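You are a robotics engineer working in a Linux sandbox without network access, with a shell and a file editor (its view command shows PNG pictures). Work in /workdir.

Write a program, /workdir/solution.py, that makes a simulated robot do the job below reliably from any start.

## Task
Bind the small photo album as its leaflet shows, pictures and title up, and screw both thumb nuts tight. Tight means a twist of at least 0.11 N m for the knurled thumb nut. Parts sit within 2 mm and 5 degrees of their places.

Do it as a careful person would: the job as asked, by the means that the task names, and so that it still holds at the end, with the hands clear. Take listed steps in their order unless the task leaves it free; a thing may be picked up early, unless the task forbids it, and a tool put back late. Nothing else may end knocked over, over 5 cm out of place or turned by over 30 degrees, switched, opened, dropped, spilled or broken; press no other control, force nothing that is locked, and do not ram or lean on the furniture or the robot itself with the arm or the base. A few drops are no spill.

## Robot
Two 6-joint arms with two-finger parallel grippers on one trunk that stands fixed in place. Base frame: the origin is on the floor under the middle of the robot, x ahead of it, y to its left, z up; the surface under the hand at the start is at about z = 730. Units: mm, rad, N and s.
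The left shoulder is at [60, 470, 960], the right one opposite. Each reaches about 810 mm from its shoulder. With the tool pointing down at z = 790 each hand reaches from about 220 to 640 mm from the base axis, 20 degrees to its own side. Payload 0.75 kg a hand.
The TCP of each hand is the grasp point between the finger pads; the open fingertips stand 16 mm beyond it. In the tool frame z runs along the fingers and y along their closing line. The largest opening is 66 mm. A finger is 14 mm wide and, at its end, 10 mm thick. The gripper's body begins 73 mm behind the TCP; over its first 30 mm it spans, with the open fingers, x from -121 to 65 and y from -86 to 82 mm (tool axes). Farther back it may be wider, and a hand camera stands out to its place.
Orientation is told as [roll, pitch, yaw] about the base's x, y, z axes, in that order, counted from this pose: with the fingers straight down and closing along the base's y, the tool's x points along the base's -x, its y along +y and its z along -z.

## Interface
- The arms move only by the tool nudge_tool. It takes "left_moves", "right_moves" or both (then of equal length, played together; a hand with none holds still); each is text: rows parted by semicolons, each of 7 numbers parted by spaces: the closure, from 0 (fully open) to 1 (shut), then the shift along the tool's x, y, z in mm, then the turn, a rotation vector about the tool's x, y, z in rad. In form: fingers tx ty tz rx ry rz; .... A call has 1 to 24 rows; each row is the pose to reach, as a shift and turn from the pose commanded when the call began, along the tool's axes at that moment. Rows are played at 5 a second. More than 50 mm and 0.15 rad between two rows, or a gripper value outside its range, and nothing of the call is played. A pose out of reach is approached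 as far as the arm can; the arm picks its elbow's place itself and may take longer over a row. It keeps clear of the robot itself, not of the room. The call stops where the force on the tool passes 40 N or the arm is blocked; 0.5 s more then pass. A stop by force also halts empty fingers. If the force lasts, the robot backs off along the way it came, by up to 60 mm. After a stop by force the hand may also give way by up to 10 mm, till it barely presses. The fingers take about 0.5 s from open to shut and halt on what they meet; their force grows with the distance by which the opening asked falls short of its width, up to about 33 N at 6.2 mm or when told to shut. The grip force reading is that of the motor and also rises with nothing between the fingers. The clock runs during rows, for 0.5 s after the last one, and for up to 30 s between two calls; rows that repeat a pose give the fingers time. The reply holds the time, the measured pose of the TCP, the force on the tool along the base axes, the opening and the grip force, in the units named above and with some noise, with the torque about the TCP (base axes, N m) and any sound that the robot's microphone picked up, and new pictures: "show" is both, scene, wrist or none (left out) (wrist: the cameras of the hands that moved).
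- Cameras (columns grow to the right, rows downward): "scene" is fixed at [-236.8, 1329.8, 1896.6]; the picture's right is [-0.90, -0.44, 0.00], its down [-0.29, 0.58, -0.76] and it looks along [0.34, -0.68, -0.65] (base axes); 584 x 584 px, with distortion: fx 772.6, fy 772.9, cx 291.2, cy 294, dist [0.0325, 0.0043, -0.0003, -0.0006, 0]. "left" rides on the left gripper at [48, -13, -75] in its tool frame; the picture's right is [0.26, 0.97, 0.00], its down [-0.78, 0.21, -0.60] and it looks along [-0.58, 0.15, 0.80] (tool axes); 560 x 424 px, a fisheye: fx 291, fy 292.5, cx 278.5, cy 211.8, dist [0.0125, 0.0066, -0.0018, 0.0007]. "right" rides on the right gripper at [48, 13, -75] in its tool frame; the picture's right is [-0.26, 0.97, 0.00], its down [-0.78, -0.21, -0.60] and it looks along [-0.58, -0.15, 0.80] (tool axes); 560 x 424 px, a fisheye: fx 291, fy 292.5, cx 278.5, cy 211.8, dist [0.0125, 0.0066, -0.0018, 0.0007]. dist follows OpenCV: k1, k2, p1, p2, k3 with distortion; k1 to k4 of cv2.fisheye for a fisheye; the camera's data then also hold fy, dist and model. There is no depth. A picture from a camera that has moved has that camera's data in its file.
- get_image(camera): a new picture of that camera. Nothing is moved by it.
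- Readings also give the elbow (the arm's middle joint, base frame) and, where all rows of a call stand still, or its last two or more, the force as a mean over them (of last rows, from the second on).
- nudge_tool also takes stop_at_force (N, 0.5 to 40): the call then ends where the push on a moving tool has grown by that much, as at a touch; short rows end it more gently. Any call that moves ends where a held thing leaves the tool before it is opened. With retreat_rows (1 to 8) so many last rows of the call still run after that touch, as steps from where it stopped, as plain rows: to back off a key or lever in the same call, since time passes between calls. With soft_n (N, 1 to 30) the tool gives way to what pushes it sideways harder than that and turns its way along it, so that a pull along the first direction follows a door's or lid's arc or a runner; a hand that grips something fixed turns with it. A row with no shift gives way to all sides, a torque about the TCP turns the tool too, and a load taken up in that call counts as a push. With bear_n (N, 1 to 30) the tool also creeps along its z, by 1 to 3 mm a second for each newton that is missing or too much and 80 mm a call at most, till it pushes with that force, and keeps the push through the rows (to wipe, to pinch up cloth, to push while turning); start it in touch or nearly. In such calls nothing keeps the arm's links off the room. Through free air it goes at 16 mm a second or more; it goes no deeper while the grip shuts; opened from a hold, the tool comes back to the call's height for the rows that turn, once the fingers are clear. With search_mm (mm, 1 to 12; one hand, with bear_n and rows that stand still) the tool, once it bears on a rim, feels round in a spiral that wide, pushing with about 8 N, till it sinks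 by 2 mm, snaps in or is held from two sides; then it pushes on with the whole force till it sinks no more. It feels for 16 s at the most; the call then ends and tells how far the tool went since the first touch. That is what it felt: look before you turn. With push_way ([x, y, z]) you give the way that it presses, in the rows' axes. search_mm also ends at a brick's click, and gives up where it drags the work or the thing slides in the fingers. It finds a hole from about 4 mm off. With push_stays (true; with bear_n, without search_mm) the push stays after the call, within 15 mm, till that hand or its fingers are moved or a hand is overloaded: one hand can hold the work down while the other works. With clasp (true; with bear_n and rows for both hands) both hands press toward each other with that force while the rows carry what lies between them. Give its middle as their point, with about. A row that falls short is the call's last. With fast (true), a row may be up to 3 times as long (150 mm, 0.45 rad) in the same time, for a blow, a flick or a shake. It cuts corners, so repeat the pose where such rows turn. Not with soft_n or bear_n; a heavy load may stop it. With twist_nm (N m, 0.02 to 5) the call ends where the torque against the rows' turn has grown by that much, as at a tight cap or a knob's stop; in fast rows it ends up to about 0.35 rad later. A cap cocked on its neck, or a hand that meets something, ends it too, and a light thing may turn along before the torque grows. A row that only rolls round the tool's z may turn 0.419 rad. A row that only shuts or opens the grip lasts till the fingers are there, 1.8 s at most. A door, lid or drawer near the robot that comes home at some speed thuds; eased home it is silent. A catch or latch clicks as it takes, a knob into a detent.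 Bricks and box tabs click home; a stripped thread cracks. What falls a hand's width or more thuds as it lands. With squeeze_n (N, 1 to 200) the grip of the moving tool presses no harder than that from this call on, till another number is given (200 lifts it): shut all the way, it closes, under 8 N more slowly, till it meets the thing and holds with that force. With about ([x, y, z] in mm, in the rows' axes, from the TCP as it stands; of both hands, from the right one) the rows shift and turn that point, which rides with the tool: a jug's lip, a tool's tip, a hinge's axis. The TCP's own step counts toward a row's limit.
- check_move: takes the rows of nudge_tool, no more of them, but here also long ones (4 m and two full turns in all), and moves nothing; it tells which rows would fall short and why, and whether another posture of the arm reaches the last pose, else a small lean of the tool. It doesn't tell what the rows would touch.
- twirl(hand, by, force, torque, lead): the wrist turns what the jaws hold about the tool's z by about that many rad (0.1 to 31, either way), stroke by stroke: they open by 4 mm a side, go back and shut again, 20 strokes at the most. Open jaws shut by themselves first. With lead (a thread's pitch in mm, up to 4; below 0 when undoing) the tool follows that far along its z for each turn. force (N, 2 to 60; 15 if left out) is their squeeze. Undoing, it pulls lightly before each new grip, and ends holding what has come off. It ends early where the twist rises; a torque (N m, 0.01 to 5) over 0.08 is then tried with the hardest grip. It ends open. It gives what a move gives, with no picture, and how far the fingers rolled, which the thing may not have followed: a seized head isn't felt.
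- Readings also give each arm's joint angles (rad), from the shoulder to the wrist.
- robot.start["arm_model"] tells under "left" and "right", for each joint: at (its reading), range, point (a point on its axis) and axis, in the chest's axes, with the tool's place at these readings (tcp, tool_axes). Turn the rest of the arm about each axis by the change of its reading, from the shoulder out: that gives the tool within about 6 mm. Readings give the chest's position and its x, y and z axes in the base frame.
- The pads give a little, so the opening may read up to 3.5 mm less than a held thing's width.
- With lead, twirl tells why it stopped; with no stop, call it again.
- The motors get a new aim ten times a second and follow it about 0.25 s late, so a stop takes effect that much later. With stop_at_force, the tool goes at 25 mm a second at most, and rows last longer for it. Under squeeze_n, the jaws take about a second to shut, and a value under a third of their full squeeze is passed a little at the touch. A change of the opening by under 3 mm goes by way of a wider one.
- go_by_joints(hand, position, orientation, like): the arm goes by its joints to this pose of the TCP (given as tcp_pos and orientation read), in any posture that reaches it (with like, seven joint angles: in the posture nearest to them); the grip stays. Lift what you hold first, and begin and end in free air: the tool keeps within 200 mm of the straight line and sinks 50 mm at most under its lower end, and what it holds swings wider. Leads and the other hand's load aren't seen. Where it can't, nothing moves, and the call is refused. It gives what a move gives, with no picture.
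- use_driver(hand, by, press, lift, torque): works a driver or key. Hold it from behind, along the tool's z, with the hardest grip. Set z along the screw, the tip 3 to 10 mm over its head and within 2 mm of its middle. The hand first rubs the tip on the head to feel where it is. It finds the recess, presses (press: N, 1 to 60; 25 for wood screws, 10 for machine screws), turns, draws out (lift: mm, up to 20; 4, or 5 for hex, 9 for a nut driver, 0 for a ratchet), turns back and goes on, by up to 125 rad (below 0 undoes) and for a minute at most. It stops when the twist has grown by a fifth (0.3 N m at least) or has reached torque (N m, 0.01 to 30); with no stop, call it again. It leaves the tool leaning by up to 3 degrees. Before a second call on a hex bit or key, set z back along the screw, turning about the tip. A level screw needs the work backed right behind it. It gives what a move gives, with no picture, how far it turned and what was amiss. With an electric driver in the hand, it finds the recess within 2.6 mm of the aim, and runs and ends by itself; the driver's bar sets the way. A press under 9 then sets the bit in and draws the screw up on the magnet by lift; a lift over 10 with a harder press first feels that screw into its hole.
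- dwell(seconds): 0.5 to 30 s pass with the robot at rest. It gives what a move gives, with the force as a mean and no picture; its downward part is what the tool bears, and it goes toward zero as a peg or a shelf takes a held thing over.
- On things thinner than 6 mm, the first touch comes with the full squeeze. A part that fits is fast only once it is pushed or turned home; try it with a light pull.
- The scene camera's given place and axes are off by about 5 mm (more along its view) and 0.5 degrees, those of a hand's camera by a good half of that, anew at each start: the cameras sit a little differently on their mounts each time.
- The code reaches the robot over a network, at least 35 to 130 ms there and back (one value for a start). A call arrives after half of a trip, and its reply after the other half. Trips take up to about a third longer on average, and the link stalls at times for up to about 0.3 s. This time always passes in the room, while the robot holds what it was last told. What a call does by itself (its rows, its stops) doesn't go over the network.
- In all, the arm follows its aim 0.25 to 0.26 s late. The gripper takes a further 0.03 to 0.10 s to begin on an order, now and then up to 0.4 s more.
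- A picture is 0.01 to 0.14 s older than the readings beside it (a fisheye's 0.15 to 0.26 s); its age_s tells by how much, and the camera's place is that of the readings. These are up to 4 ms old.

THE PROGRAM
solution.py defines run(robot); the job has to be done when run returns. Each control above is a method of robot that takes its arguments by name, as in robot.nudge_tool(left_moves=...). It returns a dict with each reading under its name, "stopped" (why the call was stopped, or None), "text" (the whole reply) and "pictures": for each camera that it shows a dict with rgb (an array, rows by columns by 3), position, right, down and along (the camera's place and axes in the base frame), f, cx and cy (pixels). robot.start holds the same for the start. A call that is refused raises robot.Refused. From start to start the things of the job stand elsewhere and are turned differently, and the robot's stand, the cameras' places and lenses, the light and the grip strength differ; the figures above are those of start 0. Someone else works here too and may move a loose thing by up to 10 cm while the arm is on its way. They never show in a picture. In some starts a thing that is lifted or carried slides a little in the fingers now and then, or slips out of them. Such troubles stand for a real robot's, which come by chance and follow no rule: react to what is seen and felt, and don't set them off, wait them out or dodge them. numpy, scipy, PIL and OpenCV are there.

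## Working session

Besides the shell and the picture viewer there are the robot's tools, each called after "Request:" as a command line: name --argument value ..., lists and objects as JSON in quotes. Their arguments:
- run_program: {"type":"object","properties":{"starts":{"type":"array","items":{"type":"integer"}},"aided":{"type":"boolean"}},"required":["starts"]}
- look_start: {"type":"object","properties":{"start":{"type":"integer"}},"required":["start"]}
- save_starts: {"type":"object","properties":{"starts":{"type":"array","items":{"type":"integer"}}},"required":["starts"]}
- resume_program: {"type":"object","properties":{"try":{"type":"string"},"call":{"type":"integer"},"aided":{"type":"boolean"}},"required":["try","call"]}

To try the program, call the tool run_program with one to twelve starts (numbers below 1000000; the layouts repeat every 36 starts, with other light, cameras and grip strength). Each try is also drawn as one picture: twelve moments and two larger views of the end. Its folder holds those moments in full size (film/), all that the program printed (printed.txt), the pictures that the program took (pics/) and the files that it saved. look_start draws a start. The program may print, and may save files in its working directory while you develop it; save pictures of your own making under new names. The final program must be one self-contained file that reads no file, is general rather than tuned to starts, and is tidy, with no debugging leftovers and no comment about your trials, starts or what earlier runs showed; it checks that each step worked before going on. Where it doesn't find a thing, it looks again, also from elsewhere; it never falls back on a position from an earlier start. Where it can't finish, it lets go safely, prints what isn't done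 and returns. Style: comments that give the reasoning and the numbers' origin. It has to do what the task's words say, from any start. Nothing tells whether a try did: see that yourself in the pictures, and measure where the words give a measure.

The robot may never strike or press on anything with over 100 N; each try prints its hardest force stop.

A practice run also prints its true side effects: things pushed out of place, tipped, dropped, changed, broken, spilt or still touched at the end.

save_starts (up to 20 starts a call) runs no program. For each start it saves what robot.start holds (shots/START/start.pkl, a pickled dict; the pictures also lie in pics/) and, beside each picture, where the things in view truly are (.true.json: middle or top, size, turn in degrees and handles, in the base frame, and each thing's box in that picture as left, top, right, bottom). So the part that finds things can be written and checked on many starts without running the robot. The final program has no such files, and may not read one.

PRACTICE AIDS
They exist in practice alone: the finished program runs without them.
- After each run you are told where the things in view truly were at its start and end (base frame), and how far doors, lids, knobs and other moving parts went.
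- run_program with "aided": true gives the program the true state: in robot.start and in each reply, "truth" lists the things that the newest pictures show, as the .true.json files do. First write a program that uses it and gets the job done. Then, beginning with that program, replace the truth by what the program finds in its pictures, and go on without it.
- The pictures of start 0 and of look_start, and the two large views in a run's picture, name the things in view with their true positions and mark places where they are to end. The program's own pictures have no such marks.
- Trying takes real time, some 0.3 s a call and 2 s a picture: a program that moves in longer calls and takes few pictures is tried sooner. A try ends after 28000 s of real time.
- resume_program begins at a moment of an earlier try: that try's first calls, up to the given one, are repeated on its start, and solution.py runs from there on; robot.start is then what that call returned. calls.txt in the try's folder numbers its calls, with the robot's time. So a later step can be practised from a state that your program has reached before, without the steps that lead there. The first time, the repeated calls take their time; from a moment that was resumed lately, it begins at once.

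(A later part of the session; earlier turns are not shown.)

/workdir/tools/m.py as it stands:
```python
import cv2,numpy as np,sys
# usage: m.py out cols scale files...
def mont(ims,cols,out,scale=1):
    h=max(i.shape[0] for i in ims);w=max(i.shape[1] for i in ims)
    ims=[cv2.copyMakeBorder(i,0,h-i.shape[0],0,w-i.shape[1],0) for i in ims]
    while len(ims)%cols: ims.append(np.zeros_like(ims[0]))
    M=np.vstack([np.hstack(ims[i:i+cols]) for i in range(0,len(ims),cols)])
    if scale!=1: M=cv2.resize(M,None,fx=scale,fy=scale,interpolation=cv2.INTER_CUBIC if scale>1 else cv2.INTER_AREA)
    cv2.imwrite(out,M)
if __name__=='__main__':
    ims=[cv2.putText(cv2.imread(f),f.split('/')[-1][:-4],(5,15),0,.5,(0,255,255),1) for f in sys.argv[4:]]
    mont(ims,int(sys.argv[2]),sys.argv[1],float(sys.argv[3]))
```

```bash
cd /workdir; cat src/a_geometry.py src/b_kinematics.py; sed -n 1,147p src/d_shapes.py
```

```text
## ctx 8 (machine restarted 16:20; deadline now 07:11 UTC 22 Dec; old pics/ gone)
Wrote: screw (2 torque stops, 0.125), Pull stations along axis, shortfall -> Stopped, rider check, work/leave. src_023 = copy of sources before that.
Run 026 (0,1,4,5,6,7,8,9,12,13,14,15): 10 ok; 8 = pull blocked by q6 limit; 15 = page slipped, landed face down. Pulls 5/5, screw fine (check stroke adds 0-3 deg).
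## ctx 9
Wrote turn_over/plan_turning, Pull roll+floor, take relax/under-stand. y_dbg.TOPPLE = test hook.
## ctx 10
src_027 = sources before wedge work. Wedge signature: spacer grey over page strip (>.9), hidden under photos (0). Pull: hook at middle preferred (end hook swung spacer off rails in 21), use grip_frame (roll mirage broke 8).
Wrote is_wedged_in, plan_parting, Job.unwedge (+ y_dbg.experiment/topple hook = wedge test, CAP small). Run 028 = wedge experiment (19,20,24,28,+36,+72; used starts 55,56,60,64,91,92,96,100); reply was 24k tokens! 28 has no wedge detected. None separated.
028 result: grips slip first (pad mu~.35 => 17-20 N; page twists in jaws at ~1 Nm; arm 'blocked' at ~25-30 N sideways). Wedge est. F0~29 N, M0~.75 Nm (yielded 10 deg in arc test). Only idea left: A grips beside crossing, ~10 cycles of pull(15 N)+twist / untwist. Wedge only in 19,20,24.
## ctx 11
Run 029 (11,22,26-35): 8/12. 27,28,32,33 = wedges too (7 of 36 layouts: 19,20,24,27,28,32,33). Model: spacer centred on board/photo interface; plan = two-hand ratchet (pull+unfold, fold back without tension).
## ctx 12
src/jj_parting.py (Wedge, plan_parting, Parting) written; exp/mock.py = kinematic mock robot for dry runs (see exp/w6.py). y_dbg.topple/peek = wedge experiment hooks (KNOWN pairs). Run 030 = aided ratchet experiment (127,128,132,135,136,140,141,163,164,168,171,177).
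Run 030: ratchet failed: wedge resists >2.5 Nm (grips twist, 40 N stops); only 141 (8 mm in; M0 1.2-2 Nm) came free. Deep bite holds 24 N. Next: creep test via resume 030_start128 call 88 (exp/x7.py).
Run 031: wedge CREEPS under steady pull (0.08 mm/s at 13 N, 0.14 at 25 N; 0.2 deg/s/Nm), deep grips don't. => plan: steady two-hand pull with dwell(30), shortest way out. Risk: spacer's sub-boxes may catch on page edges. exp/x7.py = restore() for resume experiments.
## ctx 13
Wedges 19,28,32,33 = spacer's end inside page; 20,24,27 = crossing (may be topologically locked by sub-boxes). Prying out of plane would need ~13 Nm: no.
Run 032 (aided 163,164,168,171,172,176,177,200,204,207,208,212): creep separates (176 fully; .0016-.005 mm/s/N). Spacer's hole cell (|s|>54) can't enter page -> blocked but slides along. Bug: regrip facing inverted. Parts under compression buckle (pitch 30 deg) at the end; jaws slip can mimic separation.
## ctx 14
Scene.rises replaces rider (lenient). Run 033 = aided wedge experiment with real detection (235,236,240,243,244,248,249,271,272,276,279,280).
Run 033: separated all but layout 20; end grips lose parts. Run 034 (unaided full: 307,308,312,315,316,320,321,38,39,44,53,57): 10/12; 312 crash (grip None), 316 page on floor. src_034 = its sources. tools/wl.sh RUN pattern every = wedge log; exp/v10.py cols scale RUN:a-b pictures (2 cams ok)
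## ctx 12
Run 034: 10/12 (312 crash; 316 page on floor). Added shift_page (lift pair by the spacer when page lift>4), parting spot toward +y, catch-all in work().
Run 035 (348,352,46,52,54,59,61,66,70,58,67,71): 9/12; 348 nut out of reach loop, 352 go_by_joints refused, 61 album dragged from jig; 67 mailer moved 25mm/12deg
"""Bind the small photo album: stack its leaves on the two posts and tighten both thumb nuts.

The arms' readings are some millimetres and degrees off, and a hole clears a post by about half a
millimetre. So the program first learns the arms' errors from the hand cameras' pictures of the
parts, then measures every part on the table, in the hand and on the stack by fitting its known
edges to a picture. Units are mm, rad and N; a pose is a 4 x 4 matrix in the base frame.
"""
import contextlib
import functools
import itertools

import cv2
import numpy as np
from scipy.spatial.transform import Rotation


# ------------------------------------------------------------------------------------ geometry

def turn(vector):
    """The rotation matrix of a rotation vector."""
    return cv2.Rodrigues(np.array(vector, float))[0]


def turn_of(matrix):
    """The rotation vector of a rotation matrix."""
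    return Rotation.from_matrix(matrix).as_rotvec()


def unit(vector):
    return vector / np.linalg.norm(vector, axis=-1, keepdims=True)


def pose(shift=(0, 0, 0), rotation=(0, 0, 0)):
    """A pose from a shift and a rotation, which is a vector or a matrix."""
    result = np.eye(4)
    result[:3, :3] = turn(rotation) if np.ndim(rotation) == 1 else rotation
    result[:3, 3] = shift
    return result


def inverse(place):
    return pose(-place[:3, 3] @ place[:3, :3], place[:3, :3].T)


def carry(place, points):
    """Points given in a pose's own axes, in the axes that the pose is given in."""
    return np.asarray(points, float) @ place[:3, :3].T + place[:3, 3]


def step_between(start, end):
    """Shift and turn (six numbers) from one pose to another, along the axes of the first."""
    relative = inverse(start) @ end
    return np.r_[relative[:3, 3], turn_of(relative[:3, :3])]


def stepped(place, step):
    return place @ pose(step[:3], step[3:])


def raised(place, height):
    return pose((0, 0, height)) @ place


def flat_pose(x, y, z, yaw):
    return pose((x, y, z), (0, 0, yaw))


def yaw_of(place):
    return np.arctan2(place[1, 0], place[0, 0])


def lean_of(place):
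    """The angle between a pose's z axis and the vertical, whichever way it points."""
    return np.arccos(min(1.0, abs(place[2, 2])))


def spread(*sigmas):
    """A covariance from standard deviations."""
    return np.diag(np.square(np.array(sigmas, float)))


def grid(xs, ys, z=0.0):
    """All points (x, y, z) of a level grid, as an array of rows (y) by columns (x) by 3."""
    x, y = np.meshgrid(xs, ys)
    return np.dstack([x, y, np.full(x.shape, float(z))])
# ---------------------------------------------------------------------------------- kinematics

JOINTS = [0, 1, 3, 4, 5, 6]                 # the third of the seven readings is no real joint
FINGERS_DOWN = np.diag([-1.0, 1.0, -1.0])   # the tool's axes at roll = pitch = yaw = 0
WRIST_TO_TCP = 200.0
NEAREST, FARTHEST, STRETCHED = 200.0, 588.0, 606.0      # the wrist's distance from the shoulder

# The hand cameras' nominal places on the tool, from the robot's description.
CAMERA_MOUNT = {"left": pose((48, -13, -75), (-0.5435, -0.4184, 1.265)),
                "right": pose((48, 13, -75), (-0.4489, -0.5823, 1.760))}

# An arm's errors: six joint offsets (rad), the bend of the four loaded joints under the arm's
# weight (rad at a lever of 300 mm), and the camera's shift and turn on its mount. The spreads
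# follow the description: joints off by degrees, the camera by some 3 mm and 0.3 degrees.
ERROR_USUAL = np.r_[np.zeros(6), -0.0015, 0.01, -0.007, -0.005, np.zeros(6)]
ERROR_SIGMA = np.r_[0.02, 0.02, 0.02, 0.04, 0.03, 0.04, [0.004] * 4, 3, 3, 4, [0.003] * 3]


class Kinematics:
    """Turns joint readings into poses and back, as read or with the arm's errors taken out."""

    def __init__(self, start, side):
        model = start["arm_model"][side]
        chest = np.round(start["chest position"])
        self.side = side
        self.at = np.array(model["at"])[JOINTS]
        self.limits = np.array(model["range"])[JOINTS]
        self.points = np.array(model["point"])[JOINTS] + chest
        axes = np.array(model["axis"])[JOINTS]
        self.axes = axes / np.linalg.norm(axes, axis=1, keepdims=True)
        self.tool = pose(model["tcp"] + chest, turn_of(np.transpose(model["tool_axes"])))
        self.shoulder = self.points[1]
        self.unscrews = np.sign(self.axes[5, 2])    # the last joint's way; the arms are mirrored
        self.errors = ERROR_USUAL.copy()

    def chain(self, joints):
        """The tool's pose as the robot would read it, and each joint's axis and point."""
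        place, axes, points = np.eye(4), np.empty((6, 3)), np.empty((6, 3))
        for i in range(6):
            axes[i], points[i] = place[:3, :3] @ self.axes[i], carry(place, self.points[i])
            rotation = turn(self.axes[i] * (joints[i] - self.at[i]))
            place = place @ pose(self.points[i] - rotation @ self.points[i], rotation)
        return place @ self.tool, axes, points

    def read_pose(self, joints):
        return self.chain(joints)[0]

    def jacobian(self, joints):
        """How the tool shifts and turns along the base's axes with each joint."""
        tool, axes, points = self.chain(joints)
        return tool, np.hstack([np.cross(axes, tool[:3, 3] - points), axes]).T

    def joints_for_reading(self, place, seed):
        """The joints nearest to the seed that read as this pose; None if it is out of reach."""
        joints = np.array(seed, float)
        for _ in range(30):
            tool, jacobian = self.jacobian(joints)
            miss = np.r_[place[:3, 3] - tool[:3, 3], turn_of(place[:3, :3] @ tool[:3, :3].T)]
            step = np.linalg.lstsq(jacobian, miss, rcond=None)[0]
            joints += step * min(1.0, 0.4 / max(abs(step).max(), 1e-9))
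            if abs(step).max() < 1e-5:
                return joints
        return None

    def stretch(self, tools):
        """A cost for each pose of the tool; it grows, at last without end, as the elbow or the
        wrist comes straight. There the arm moves coarsely and misjudges forces."""
        wrist = tools[..., :3, 3] - WRIST_TO_TCP * tools[..., :3, 2] - self.shoulder
        distance, level = np.linalg.norm(wrist, axis=-1), unit(wrist[..., :2])
        slope = np.arcsin(wrist[..., 2] / distance) - np.arccos(np.minimum(distance / STRETCHED, 1))
        bend = np.arccos(np.cos(slope) * (level * tools[..., :2, 2]).sum(-1)
                         + np.sin(slope) * tools[..., 2, 2])
        costs = np.maximum(0, distance - 540) / 100 + (np.maximum(0, 0.9 - bend) / 0.25) ** 2
        return np.where((NEAREST + 15 < distance) & (distance < FARTHEST - 4), costs, np.inf)

    def joints_for(self, place):
        """The readings at which the tool truly stands at a pose; None if the arm can't take it."""
        def bearing(tool):
            wrist = carry(tool, (0, 0, -WRIST_TO_TCP)) - self.shoulder
            return np.arctan2(wrist[1], wrist[0]), np.linalg.norm(wrist)

        azimuth, distance = bearing(place)
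        if not NEAREST < distance < FARTHEST:
            return None
        swing = azimuth - bearing(self.tool)[0]
        joints = np.array([self.at[0] + swing * self.axes[0, 2], 0.4, 1.2, 0, 1.5, self.at[5]])
        joints[5] += (yaw_of(place) - yaw_of(self.tool) - swing) * self.unscrews
        joints = self.joints_for_reading(place, joints)
        if joints is None:
            return None
        joints -= self.slack(joints, self.errors)
        joints[5] = (joints[5] + np.pi) % (2 * np.pi) - np.pi
        room = np.minimum(joints - self.limits[:, 0], self.limits[:, 1] - joints).min()
        return joints if room > 0.08 and joints[4] > 0.35 else None     # a straight wrist locks

    def loads(self, joints):
        """The arm's weight on the four joints that bear it, as levers in units of 300 mm."""
        tool, axes, points = self.chain(joints)

        def lever(joint, weight_at):
            arm = weight_at - points[joint]
            return (arm[0] * axes[joint, 1] - arm[1] * axes[joint, 0]) / 300

        hand, wrist = tool[:3, 3], points[4]
        return np.array([1.2 * lever(1, points[2]) + (lever(1, wrist) + lever(1, hand)) / 2,
                         (lever(2, wrist) + lever(2, hand)) / 2, lever(3, hand), lever(4, hand)])

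    def slack(self, joints, errors):
        """By how much each joint truly stands beyond its reading."""
        return errors[:6] + np.r_[0, errors[6:10] * self.loads(joints), 0]

    def true_pose(self, joints, errors=None):
        errors = self.errors if errors is None else errors
        return self.read_pose(joints + self.slack(joints, errors))

    def mount(self, errors=None):
        """The camera's pose in the tool's axes."""
        errors = self.errors if errors is None else errors
        nominal = CAMERA_MOUNT[self.side]
        return pose(nominal[:3, 3] + errors[10:13], nominal[:3, :3] @ turn(errors[13:]))

    def camera_pose(self, joints, errors=None):
        return self.true_pose(joints, errors) @ self.mount(errors)
# ------------------------------------------------------------------------------ the parts' shapes

# A part's origin is the middle of its underside. For the leaves x runs along the length, and +y
# is the side of the holes. The sizes were measured on the parts.
TABLE, JIG_TOP = 730.0, 744.0
LENGTH, LEAF_WIDTH, SPACER_WIDTH = 170.0, 58.0, 15.0
HOLE_X, HOLE_Y, HOLE_RADIUS = 60.0, 21.5, 3.0
PAGE_BOARD, PAGE_PHOTOS, SPACER, COVER = 2.0, 5.0, 3.0, 4.0     # heights
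POST_TOP = 36.0                                                 # over the back cover's underside
NUT_WIDTH, NUT_HEIGHT, NUT_HEAD = 17.0, 13.0, 8.5               # the head's middle is that high
NUT_RIMS = ((7.6, 13.0), (8.5, 12.1), (8.5, 4.5), (5.5, 0.0))   # radius and height
NUT_SINKS = 3.5                                                 # over a post's tip, to the thread

# What an edge looks like: a step where the part's colour ends, the start of a white border, a
# thin bright line, or the mere end of a colour.
OUTLINE, WHITE, LINE, HUE = range(4)


def rectangle(x0, x1, y0, y1, z, look, wall=0.0, step=4.0, inward=False):
    """Edge points as rows of place (3), outward direction (2), look and the wall's height."""
    rows = []
    for start, end, outward in (((x0, y0), (x1, y0), (0, -1)), ((x0, y1), (x1, y1), (0, 1)),
                                ((x0, y0), (x0, y1), (-1, 0)), ((x1, y0), (x1, y1), (1, 0))):
        length = np.hypot(*np.subtract(end, start))
        count = max(5, int(length / step))
        for share in np.linspace(2.5 / length, 1 - 2.5 / length, count):
            spot = np.add(start, np.subtract(end, start) * share)
            rows.append([*spot, z, *np.multiply(outward, -1 if inward else 1), look, wall])
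    return rows


def ring(count):
    """Level directions, evenly spaced."""
    angles = np.arange(count) * 2 * np.pi / count
    return np.column_stack([np.cos(angles), np.sin(angles), np.zeros(count)])


def holes(y, thickness):
    return [[x + HOLE_RADIUS * c, y + HOLE_RADIUS * s, thickness, -c, -s, OUTLINE, thickness]
            for x in (-HOLE_X, HOLE_X) for c, s, _ in ring(10)]


def patch(length, width, z=0.0, step=4.0, middle=(0, 0)):
    """Points that cover a level rectangle."""
    spans = [at + np.linspace(-size / 2, size / 2, int(size / step) + 2)
             for at, size in zip(middle, (length, width))]
    return grid(*spans, z).reshape(-1, 3)


class Shape:
    """What is known of a kind of flat part: its size, its colour and the edges that show."""

    def __init__(self, name, colour, width, thickness, edges, hole_y=HOLE_Y, length=LENGTH):
        self.name, self.colour, self.hole_y = name, colour, hole_y
        self.length, self.width, self.thickness = length, width, thickness
        self.is_page, self.is_blank = name.endswith("page"), name.endswith("face down")
        self.height = PAGE_PHOTOS if self.is_page else thickness
        edges = np.array(edges, float)
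        self.points, self.looks, self.walls = edges[:, :3], edges[:, 5], edges[:, 6]
        self.outward = np.column_stack([edges[:, 3:5], np.zeros(len(edges))])
        self.holes = np.array([(x, hole_y, 0) for x in (-HOLE_X, HOLE_X)])
        # Points that are sure to show the part's own colour.
        self.core = patch(length - 10, 2, thickness, middle=(0, 0.9 * hole_y))

    def edges_from(self, eye):
        """The edge points for an eye, their outward and lengthwise directions, and which show."""
        points = self.points.copy()
        sight = eye - points
        facing = (sight * self.outward).sum(1) / np.maximum(sight[:, 2], 1)
        # A wall that faces the camera ends at its foot. On a page it is much darker than the top,
        # which makes two close edges, and the raised photos hide the far edges beside them.
        points[:, 2] -= self.walls * ((facing > 0) == (sight[:, 2] > 0))
        usable = (sight[:, 2] > 10) | (self is SPACER_STRIP)    # a spacer's two sides are alike
        if self.is_page:
            hidden = (facing < -0.6) & (points[:, 1] < 10)
            usable &= (self.looks != OUTLINE) | ((facing < 0.15) & ~hidden)
        return points, self.outward, np.cross((0, 0, 1), self.outward), usable

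    def top(self, step=4.0, margin=0.0):
        """Points that cover the part's upper side, or reach over it by a margin."""
        points = patch(self.length + 2 * margin, self.width + 2 * margin, self.thickness, step)
        points[(points[:, 1] < 8.5) & self.is_page, 2] = PAGE_PHOTOS
        return points


class Nut(Shape):
    """A thumb nut is round and may lie any way up, so its edges are those of its silhouette."""

    RIMS = np.vstack([ring(48) * radius + (0, 0, height) for radius, height in NUT_RIMS])

    def __init__(self):
        super().__init__("thumb nut", "brass", NUT_WIDTH, NUT_HEIGHT,
                         [[0, 0, 0, 0, 0, HUE, 0]] * 32, 0.0, NUT_WIDTH)
        self.holes, self.core = np.zeros((1, 3)), ring(6) * 3 + (0, 0, NUT_HEAD)

    def edges_from(self, eye):
        sight = unit(np.array([0, 0, NUT_HEAD]) - eye)
        outward = ring(len(self.looks)) @ np.linalg.svd(sight[None])[2][::-1]
        rays = self.RIMS - eye
        points = self.RIMS[np.argmax(rays @ outward.T / (rays @ sight)[:, None], 0)]
        return points, outward, np.cross(sight, outward), np.ones(len(points), bool)

    def top(self, step=4.0, margin=0.0):
        layers = np.vstack([patch(*[NUT_WIDTH + 2 * margin] * 2, z, step)
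                            for z in np.linspace(4, NUT_HEIGHT, int(9 / step) + 2)])
        return layers[np.hypot(*layers[:, :2].T) <= NUT_WIDTH / 2 + margin]


def board_outline(width, thickness):
    return rectangle(-LENGTH / 2, LENGTH / 2, -width / 2, width / 2, thickness, OUTLINE, thickness)


def page_shape(colour):
    photos = [row for x in (-54, 0, 54) for row in
              rectangle(x - 25.5, x + 25.5, -25.4, 7.6, PAGE_PHOTOS, WHITE, step=6, inward=True)]
    return Shape(colour + " page", colour, LEAF_WIDTH, PAGE_BOARD,
                 board_outline(LEAF_WIDTH, PAGE_BOARD) + photos + holes(HOLE_Y, PAGE_BOARD))


PAGES = [page_shape(colour) for colour in ("blue", "orange", "yellow", "green")]
BACK_COVER = Shape("back cover", "brown", LEAF_WIDTH, COVER, board_outline(LEAF_WIDTH, COVER))
FRONT_COVER = Shape("front cover", "brown", LEAF_WIDTH, COVER,
                    board_outline(LEAF_WIDTH, COVER) + holes(HOLE_Y, COVER)
                    + rectangle(-54, 54, -20.7, 2.0, COVER, LINE))
SPACER_STRIP = Shape("spacer", "grey", SPACER_WIDTH, SPACER,
                     board_outline(SPACER_WIDTH, SPACER) + holes(0, SPACER), hole_y=0.0)
NUT = Nut()
# A leaf that has slipped from the fingers may land face down, and then shows a plain board.
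BLANKS = {leaf: Shape(leaf.name + " face down", leaf.colour, LEAF_WIDTH, leaf.thickness,
                      board_outline(LEAF_WIDTH, leaf.thickness) + holes(HOLE_Y, leaf.thickness))
          for leaf in [*PAGES, FRONT_COVER]}

# The leaflet's order, from the back cover up.
LEAVES = [shape for page in PAGES for shape in (page, SPACER_STRIP)] + [FRONT_COVER]

# The wooden fixtures, as level patches: length, width, height above the table and middle.
REST_WIDTH, REST_LENGTHS, REST_BOARD, RAIL_HEIGHT = 92.0, (430.0, 156.0), 6.0, 16.0
JIG = [(210, 92, 14, (0, 0))] + [piece for a in (-1, 1) for piece in (
    (35, 10, 19, (a * 62.5, 34.5)), (35, 10, 19, (a * 62.5, -34.5)),    # blocks beside the cover
    (10, 40, 19, (a * 90, 0)), (24, 26, 16, (a * 117, 0)),              # end block and bracket
    (5, 5, JIG_TOP - TABLE + POST_TOP, (a * HOLE_X, HOLE_Y)))]


def rest_patches(length):
    """A rest is a board with a rail along each side."""
    rails = [(length, 12, RAIL_HEIGHT, (0, y)) for y in (-40, 40)]
    return [(length, REST_WIDTH, REST_BOARD, (0, 0))] + rails
```

```bash
cd /workdir; sed -n 60,100p runs/035_start67/say.txt | cut -c1-260; ls runs/035_start67/film; head -5 runs/035_start67/calls.txt | cut -c1-200
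```

```text
[197 48s]   hold [-0.3 -0.  -1.   0.   0.9  0.1] n48 0.68 13.9
[197 48s]   in [ -0.5  -0.2 -12.3  -0.1   0.5  -0.1] [-11.77 -12.76] lift 5.0
[205 48s]   PLACED spacer (array([ 1.1, -0.5, -0.6, -0.6,  0.7,  0.4]), 134, np.float64(0.74))
[205 48s] DONE spacer
[205 48s] PLAN Grasp yellow page left cost 3.2 at [ 267.4  336.6  746.6    3.5    1.2 -109.5] n321 off 25 tilt -11 ask -3 lift 2.6 direct
[212 50s]   anew Grasp yellow page left cost 4.2 at [ 267.7  336.3  746.8    4.6    1.1 -109.3] n280 off 25 tilt -6 ask -3 lift 1.9 direct
[217 50s]       trim 2 worst 0.77
[218 50s]   down [ 1.4 -0.2  1.  -0.2 -0.3 -0.7]
[220 50s]   closed 56.8 [ 1.7 -0.4  1.2 -0.1 -0.4 -0.7]
[221 50s]    ! nudge_tool stopped in row 7 (left hand): the held thing left the tool; the commanded pose is now the measured one []
[221 50s] SETBACK the arm was stopped in row 7 (left hand): the held thing left the tool; the commanded pose is now the measured one 
[231 52s]   scene: yel [268, 338, 746, 4, 1, -108] n450; spa [226, 468, 727, -1, 0, 76] n197; gre [466, 21, 745, 0, 0, 0] n508; fro [467, 110, 744, 3, 1, 0] n492; thu [546, -121, 728, -3, -1, 0] n116; thu [332, -81, 729, 2, -1, 0] n81 | rests [[468, 112, 90], 
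[231 53s] PLAN Grasp yellow page left cost 4.1 at [ 267.6  338.   746.3    3.5    0.9 -108. ] n450 off 55 tilt -21 ask 0 lift 0.0 direct
[238 54s]   anew Grasp yellow page left cost 4.0 at [ 268.9  337.6  747.1    4.4    1.  -108. ] n295 off 55 tilt -21 ask 0 lift 0.0 direct
[241 55s]       trim 0 worst 0.19
[242 55s]   down [-0.9  1.3 -0.1  0.   0.  -0.6]
[244 55s]   closed 57.3 [-1.1  1.6 -0.1  0.  -0.1 -0.6]
[246 55s]   hold [ 0.7 -0.8  0.8  0.5  0.4 -0.9] n102 0.73 57.3
[250 55s]   hold [-0.  -0.  -0.   0.3  0.1  0. ] n103 0.73 57.3
[253 55s]   hold [-0.1  0.1  0.1  0.3 -0.2  0. ] n99 0.71 57.3
[259 55s]       trim 6 worst 1.01
[259 55s]   over [-0.8 -0.5  1.  -0.1 -0.6  0.1]
[261 55s]   hold [ 0.  -0.  -0.2 -0.6  0.2 -0. ] n101 0.72 57.3
[261 55s]   in [ 0.9  1.1 -9.3 -0.6 -0.9 -0. ] [-10.45  -8.55] lift 4.2
[269 56s]   PLACED yellow page (array([-0.4,  1. ,  0.4, -0.4, -0.6, -0.1]), 330, np.float64(0.85))
[269 56s] DONE yellow page
[269 56s] PLAN Pull spacer left cost 9.4 at [226.4 467.6 725.8  -0.9   0.   76.5] n197 off -62 tilt 32 ask 0 [ 72.39 -53.48   0.  ]
[277 58s]   anew Pull spacer left cost 9.3 at [226.7 468.9 727.4  -1.7   0.5  76.8] n166 off -47 tilt 32 ask 0 [ 72.73 -53.01   0.  ]
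[281 59s]   hook [ 1.8 -1.  -1.8  0.2  0.2  0. ]
[292 61s] PLAN Grasp spacer left cost 4.2 at [289.5 368.7 744.   18.4   0.1  93. ] n221 off 15 tilt 30 ask -18 lift 0.0 
[298 63s]   anew Grasp spacer left cost 4.2 at [289.5 369.4 743.1  17.8   0.4  92.9] n117 off 15 tilt 30 ask -18 lift 0.0 
[303 63s]       trim 2 worst 0.67
[304 63s]   down [ 0.7 -0.4 -0.1  0.   0.7 -0.3]
[306 63s]   closed 13.6 [ 0.8 -0.7 -0.1  0.1  0.8 -0.5]
[308 63s]   hold [-2.3  0.2  0.8  0.  -0.1 -0.4] n52 0.74 13.6
[308 63s]   rider? spacer up 5 0.12 down 27 0.48
[308 64s]   lay down [ 467.5  233.5  746.     0.    -0.  -150. ]
[314 64s]   hold [ 0.   0.1 -1.4  0.   1.2  0.2] n47 0.66 13.6
[320 65s] PLAN Grasp spacer left cost 0.2 at [ 467.5  233.5  746.     0.    -0.  -150. ] n117 off 15 tilt -5 ask 0 lift 0.0 direct
[328 67s]   anew Grasp spacer left cost 0.6 at [ 467.6  235.1  743.1    2.2   -0.1 -150.2] n181 off 5 tilt -0 ask 2 lift 0.0 direct
[331 67s]       trim 0 worst 0.34
00_0s.png
01_43s.png
02_97s.png
03_160s.png
04_222s.png
05_306s.png
06_471s.png
07_650s.png
08_802s.png
09_941s.png
10_1160s.png
11_1338s.png
1 0.8 s go_by_joints
2 1.6 s go_by_joints
3 7.0 s nudge_tool
4 7.9 s nudge_tool
5 9.1 s nudge_tool
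```

View /workdir/runs/035_start67/film.png

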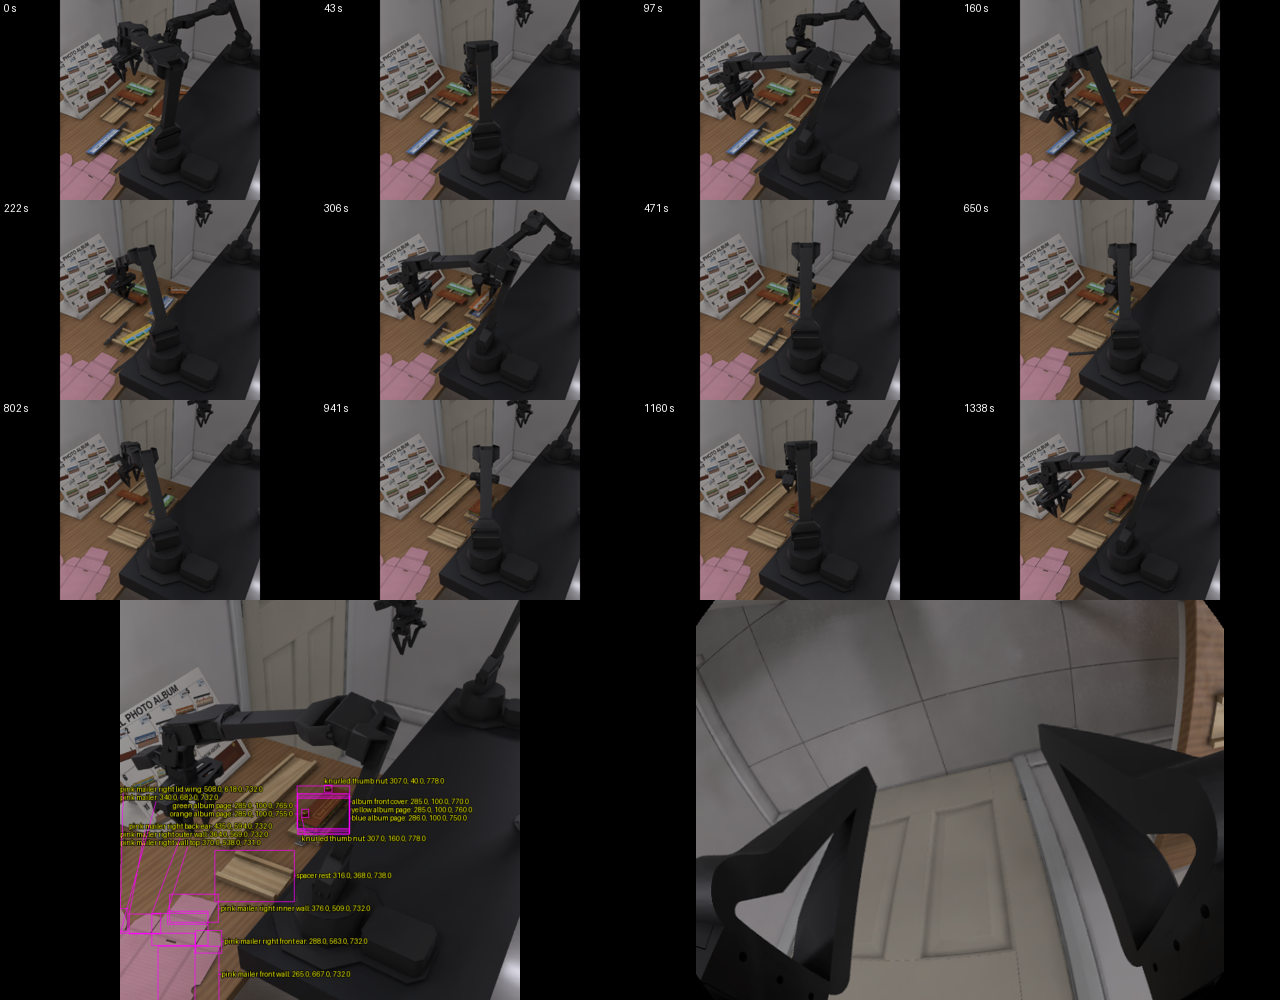

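```bash
cd /workdir; awk '$1>=205 && $1<=295 && ($1%6==0 || ($1>=277 && $1<=286))' runs/035_start67/calls.txt | tr '\n' ';'; python tools/m.py /tmp/a.png 3 1.0 runs/035_start67/film/06_471s.png runs/035_start67/film/07_650s.png runs/035_start67/film/08_802s.png; ls runs/035_start67/pics | awk -F_ '$1>=205 && $1<=295' | grep png | tr '\n' ' '
```

```text
210 402.5 s nudge_tool;216 411.7 s nudge_tool;222 420.2 s go_by_joints;228 430.7 s nudge_tool;234 446.2 s nudge_tool;240 455.2 s nudge_tool;246 463.4 s nudge_tool;252 473.4 s nudge_tool;258 481.3 s nudge_tool;264 488.9 s nudge_tool;270 497.5 s nudge_tool;276 513.2 s nudge_tool;277 514.1 s nudge_tool;278 517.6 s nudge_tool;279 519.6 s nudge_tool;280 521.2 s nudge_tool;281 522.8 s nudge_tool;282 526.7 s nudge_tool;283 528.1 s nudge_tool;284 530.3 s nudge_tool;285 531.8 s nudge_tool;286 537.3 s nudge_tool;288 543.2 s nudge_tool;294 557.8 s nudge_tool;205_left.png 208_left.png 216_left.png 221_left.png 224_left.png 232_left.png 239_left.png 241_left.png 247_left.png 249_left.png 265_left.png 267_left.png 269_left.png 275_left.png 277_left.png 285_left.png 289_left.png 293_left.png 
```

View /tmp/a.png

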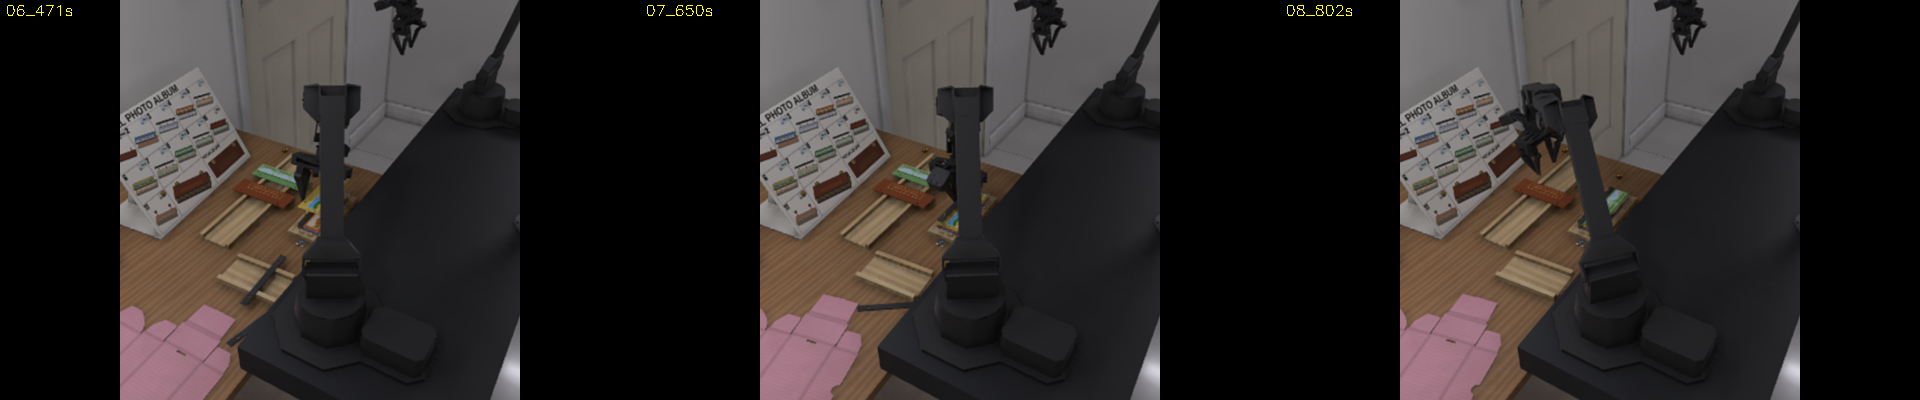

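```bash
cd /workdir; grep -n "thumb\|lay down\|SETBACK" runs/034_start315/say.txt | cut -c1-200 | tail -20; echo; grep -n "thumb nut\|lay down\|SETBACK" runs/035_start348/say.txt | cut -c1-200 | tail -75 | head -30; cat exp/w9.py; grep -n "pink" src/*.py
```

```text
26:[160 60s] SETBACK the blue page comes up with the spacer
37:[193 66s] SETBACK the spacer comes up with the blue page
63:[261 77s] SETBACK the arm was stopped in row 1 (right hand): the held thing left the tool; the commanded pose is now the measured one
64:[263 78s]   lay down [318.3 226.1 747.5   0.   -0.  -96. ]
123:[463 115s]   lay down [374.4 193.5 746.    0.   -0.  -96. ]
159:[572 124s]   lay down [ 389.3  187.8  746.     0.    -0.  -111. ]
202:[807 176s] SETBACK the spacer has slipped
203:[810 177s]   lay down [381.9 175.8 746.    0.   -0.   69. ]
225:[881 185s]   lay down [ 536.5 -158.5  747.7    0.    -0.   -30. ]
241:[929 189s] PLAN Grasp thumb nut right cost 0.1 at [261.6 -77.5 728.6   0.1  -5.4  -0.1] n101 off 0 tilt 5 ask -4 lift 0.0 direct
242:[935 193s]   anew Grasp thumb nut right cost 0.1 at [262.3 -77.3 730.1   0.9  -3.9  -0.1] n54 off 0 tilt 5 ask -3 lift 0.0 direct
253:[965 194s] DONE thumb nut
272:[1055 196s] PLAN Grasp thumb nut right cost 0.2 at [ 392.7 -266.   728.6   -6.6   -3.7   -0.1] n43 off 0 tilt 10 ask -4 lift 0.0 direct
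273:[1064 197s]   anew Grasp thumb nut right cost 10.4 at [ 393.4 -257.7  735.4 -174.9   89.4   83.6] n52 off 0 tilt 50 ask -0 lift 0.9 
274:[1064 197s] PLAN Grasp thumb nut right cost 9.6 at [ 393.4 -257.7  735.4 -174.9   89.4   83.6] n52 off 0 tilt 50 ask -0 lift 0.9 
276:[1075 199s]   anew Grasp thumb nut right cost 9.6 at [ 393.4 -257.7  735.4 -174.9   89.4   83.6] n52 off 0 tilt 50 ask -0 lift 0.9 
281:[1085 200s]   lay down [424. -64. 730.   0.  -0. 120.]
282:[1095 201s] PLAN Grasp thumb nut right cost 0.1 at [424. -64. 730.   0.  -0. 120.] n52 off -0 tilt 5 ask 0 lift 0.0 direct
283:[1103 203s]   anew Grasp thumb nut right cost 0.2 at [424.4 -67.7 729.3  -6.9   1.  119.6] n52 off -0 tilt 5 ask 4 lift 0.0 direct
294:[1132 204s] DONE thumb nut

69:[214 55s] SETBACK the right hand missed its grip on a page and its spacer 
70:[216 56s]   lay down [580.  452.  740.7   0.   -0.  -90. ]
79:[250 63s]   lay down [525.1 195.2 746.    0.   -0.   -1.5]
192:[557 92s]   lay down [ 549.3  202.1  746.     0.    -0.  -151.5]
238:[671 101s] PLAN Grasp thumb nut right cost 0.4 at [ 301.7 -131.3  730.5  -11.1    8.7   -0.8] n51 off -0 tilt -5 ask 5 lift 0.0 direct
239:[677 103s]   anew Grasp thumb nut right cost 4.5 at [ 636.  -109.4  730.9   -1.5    1.1   -0. ] n115 off -2 tilt 30 ask 1 lift 0.0 direct
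240:[677 104s] PLAN Grasp thumb nut right cost 3.7 at [ 636.  -109.4  730.9   -1.5    1.1   -0. ] n115 off -2 tilt 30 ask 1 lift 0.0 direct
241:[684 105s]   anew Grasp thumb nut right cost 3.7 at [ 635.5 -109.4  732.6   -0.7    0.6   -0.1] n52 off -2 tilt 30 ask 0 lift 0.0 direct
256:[725 106s] DONE thumb nut
283:[835 109s] PLAN Grasp thumb nut right cost 23.5 at [ 309.1 -123.   736.5   -5.9   87.1 -131.6] n49 off 5 tilt 10 ask -0 lift 0.0 
284:[841 110s]   anew Grasp thumb nut right cost 23.4 at [ 308.4 -122.8  739.5   -7.3   87.1 -131.5] n43 off 5 tilt 10 ask -0 lift 0.0 
289:[851 112s]   lay down [292.  -52.  730.2   0.   -0.  135. ]
290:[863 113s] PLAN Grasp thumb nut left cost 0.2 at [292.  -52.  730.2   0.   -0.  135. ] n43 off -0 tilt 5 ask 0 lift 0.0 direct
291:[870 114s]   anew Grasp thumb nut right cost 12.6 at [292.8 -52.1 742.8  -0.5  88.1 135.6] n54 off 2 tilt 40 ask -0 lift 0.0 
292:[873 114s] PLAN Grasp thumb nut right cost 11.8 at [292.8 -52.1 742.8  -0.5  88.1 135.6] n54 off 2 tilt 40 ask -0 lift 0.0 
293:[880 116s]   anew Grasp thumb nut right cost 11.1 at [293.2 -52.2 741.7  -0.3  86.1 136.3] n34 off 2 tilt 40 ask 0 lift 0.0 
294:[882 116s] SETBACK the arm was out of reach 
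296:[892 118s] PLAN Grasp thumb nut right cost 9.6 at [294.  -54.3 738.5  -0.3  85.1 136.1] n62 off 4 tilt 40 ask -0 lift 0.0 
297:[899 119s]   anew Grasp thumb nut right cost 9.4 at [294.4 -53.7 740.2   0.3  84.5 136.8] n36 off 4 tilt 40 ask -0 lift 0.0 
298:[901 119s] SETBACK the arm was out of reach 
300:[911 121s] PLAN Grasp thumb nut right cost 9.5 at [294.1 -54.3 738.1   0.4  84.9 137.2] n58 off 4 tilt 40 ask 0 lift 0.0 
301:[918 122s]   anew Grasp thumb nut right cost 9.5 at [294.4 -53.8 739.9   0.6  84.6 137. ] n37 off 4 tilt 40 ask -0 lift 0.0 
302:[920 122s] SETBACK the arm was out of reach 
304:[930 124s] PLAN Grasp thumb nut right cost 9.5 at [294.3 -54.4 737.7   1.   84.8 137.4] n61 off 4 tilt 40 ask 0 lift 0.2 
305:[937 126s]   anew Grasp thumb nut right cost 9.3 at [294.4 -53.5 740.2   1.1  84.2 137.7] n36 off 4 tilt 40 ask 0 lift 0.0 
306:[939 126s] SETBACK the arm was out of reach 
308:[949 128s] PLAN Grasp thumb nut right cost 9.4 at [294.  -54.4 738.4   1.8  84.5 138.5] n60 off 4 tilt 40 ask -0 lift 0.0 
309:[956 129s]   anew Grasp thumb nut right cost 9.2 at [294.2 -53.3 740.3   1.1  84.  137.8] n39 off 4 tilt 40 ask 0 lift 0.0 
310:[958 129s] SETBACK the arm was out of reach 
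312:[968 131s] PLAN Grasp thumb nut right cost 9.3 at [294.1 -54.3 737.9   1.4  84.4 138. ] n62 off 4 tilt 40 ask -0 lift 0.0 
import sys; sys.path.insert(0,'/workdir/exp')
from off import *
import time
R=Run('034_start312'); sc=R.scene; sc.update(R.views(0,54))
t=time.time(); plan=choose(sc,R.arms,[]); print(describe(plan),plan.stuck and plan.stuck.shape.name,time.time()-t)
where=jammed(inverse(plan.part.pose)@plan.stuck.pose); hold=inverse(plan.tool)@grip_frame(plan.part)
print(show(where),show(plan.tool))
sp=inverse(where)
place=plan_parking(sc,R.arms,plan.arm,plan.stuck,inverse(hold@where),sp)
print('page',show(place),'spacer',show(place@sp),'tool',show(place@sp@inverse(hold)))
tell(sc)
plan.stuck.put_at(place); plan.part.put_at(place@sp); plan.stuck.laid=True; plan.stuck.riders.append(plan.part); plan.part.riders.append(plan.stuck)
print(describe(choose(sc,R.arms,[])))
src/c_camera.py:10:           "pink": ((0.28, 0.06), (0.34, 0.07)), "grey": ((0.03, 0.04), (0.05, -0.01)),
src/c_camera.py:27:    table["bare"] = table["table"] + table["pine"] + table["pink"]
```

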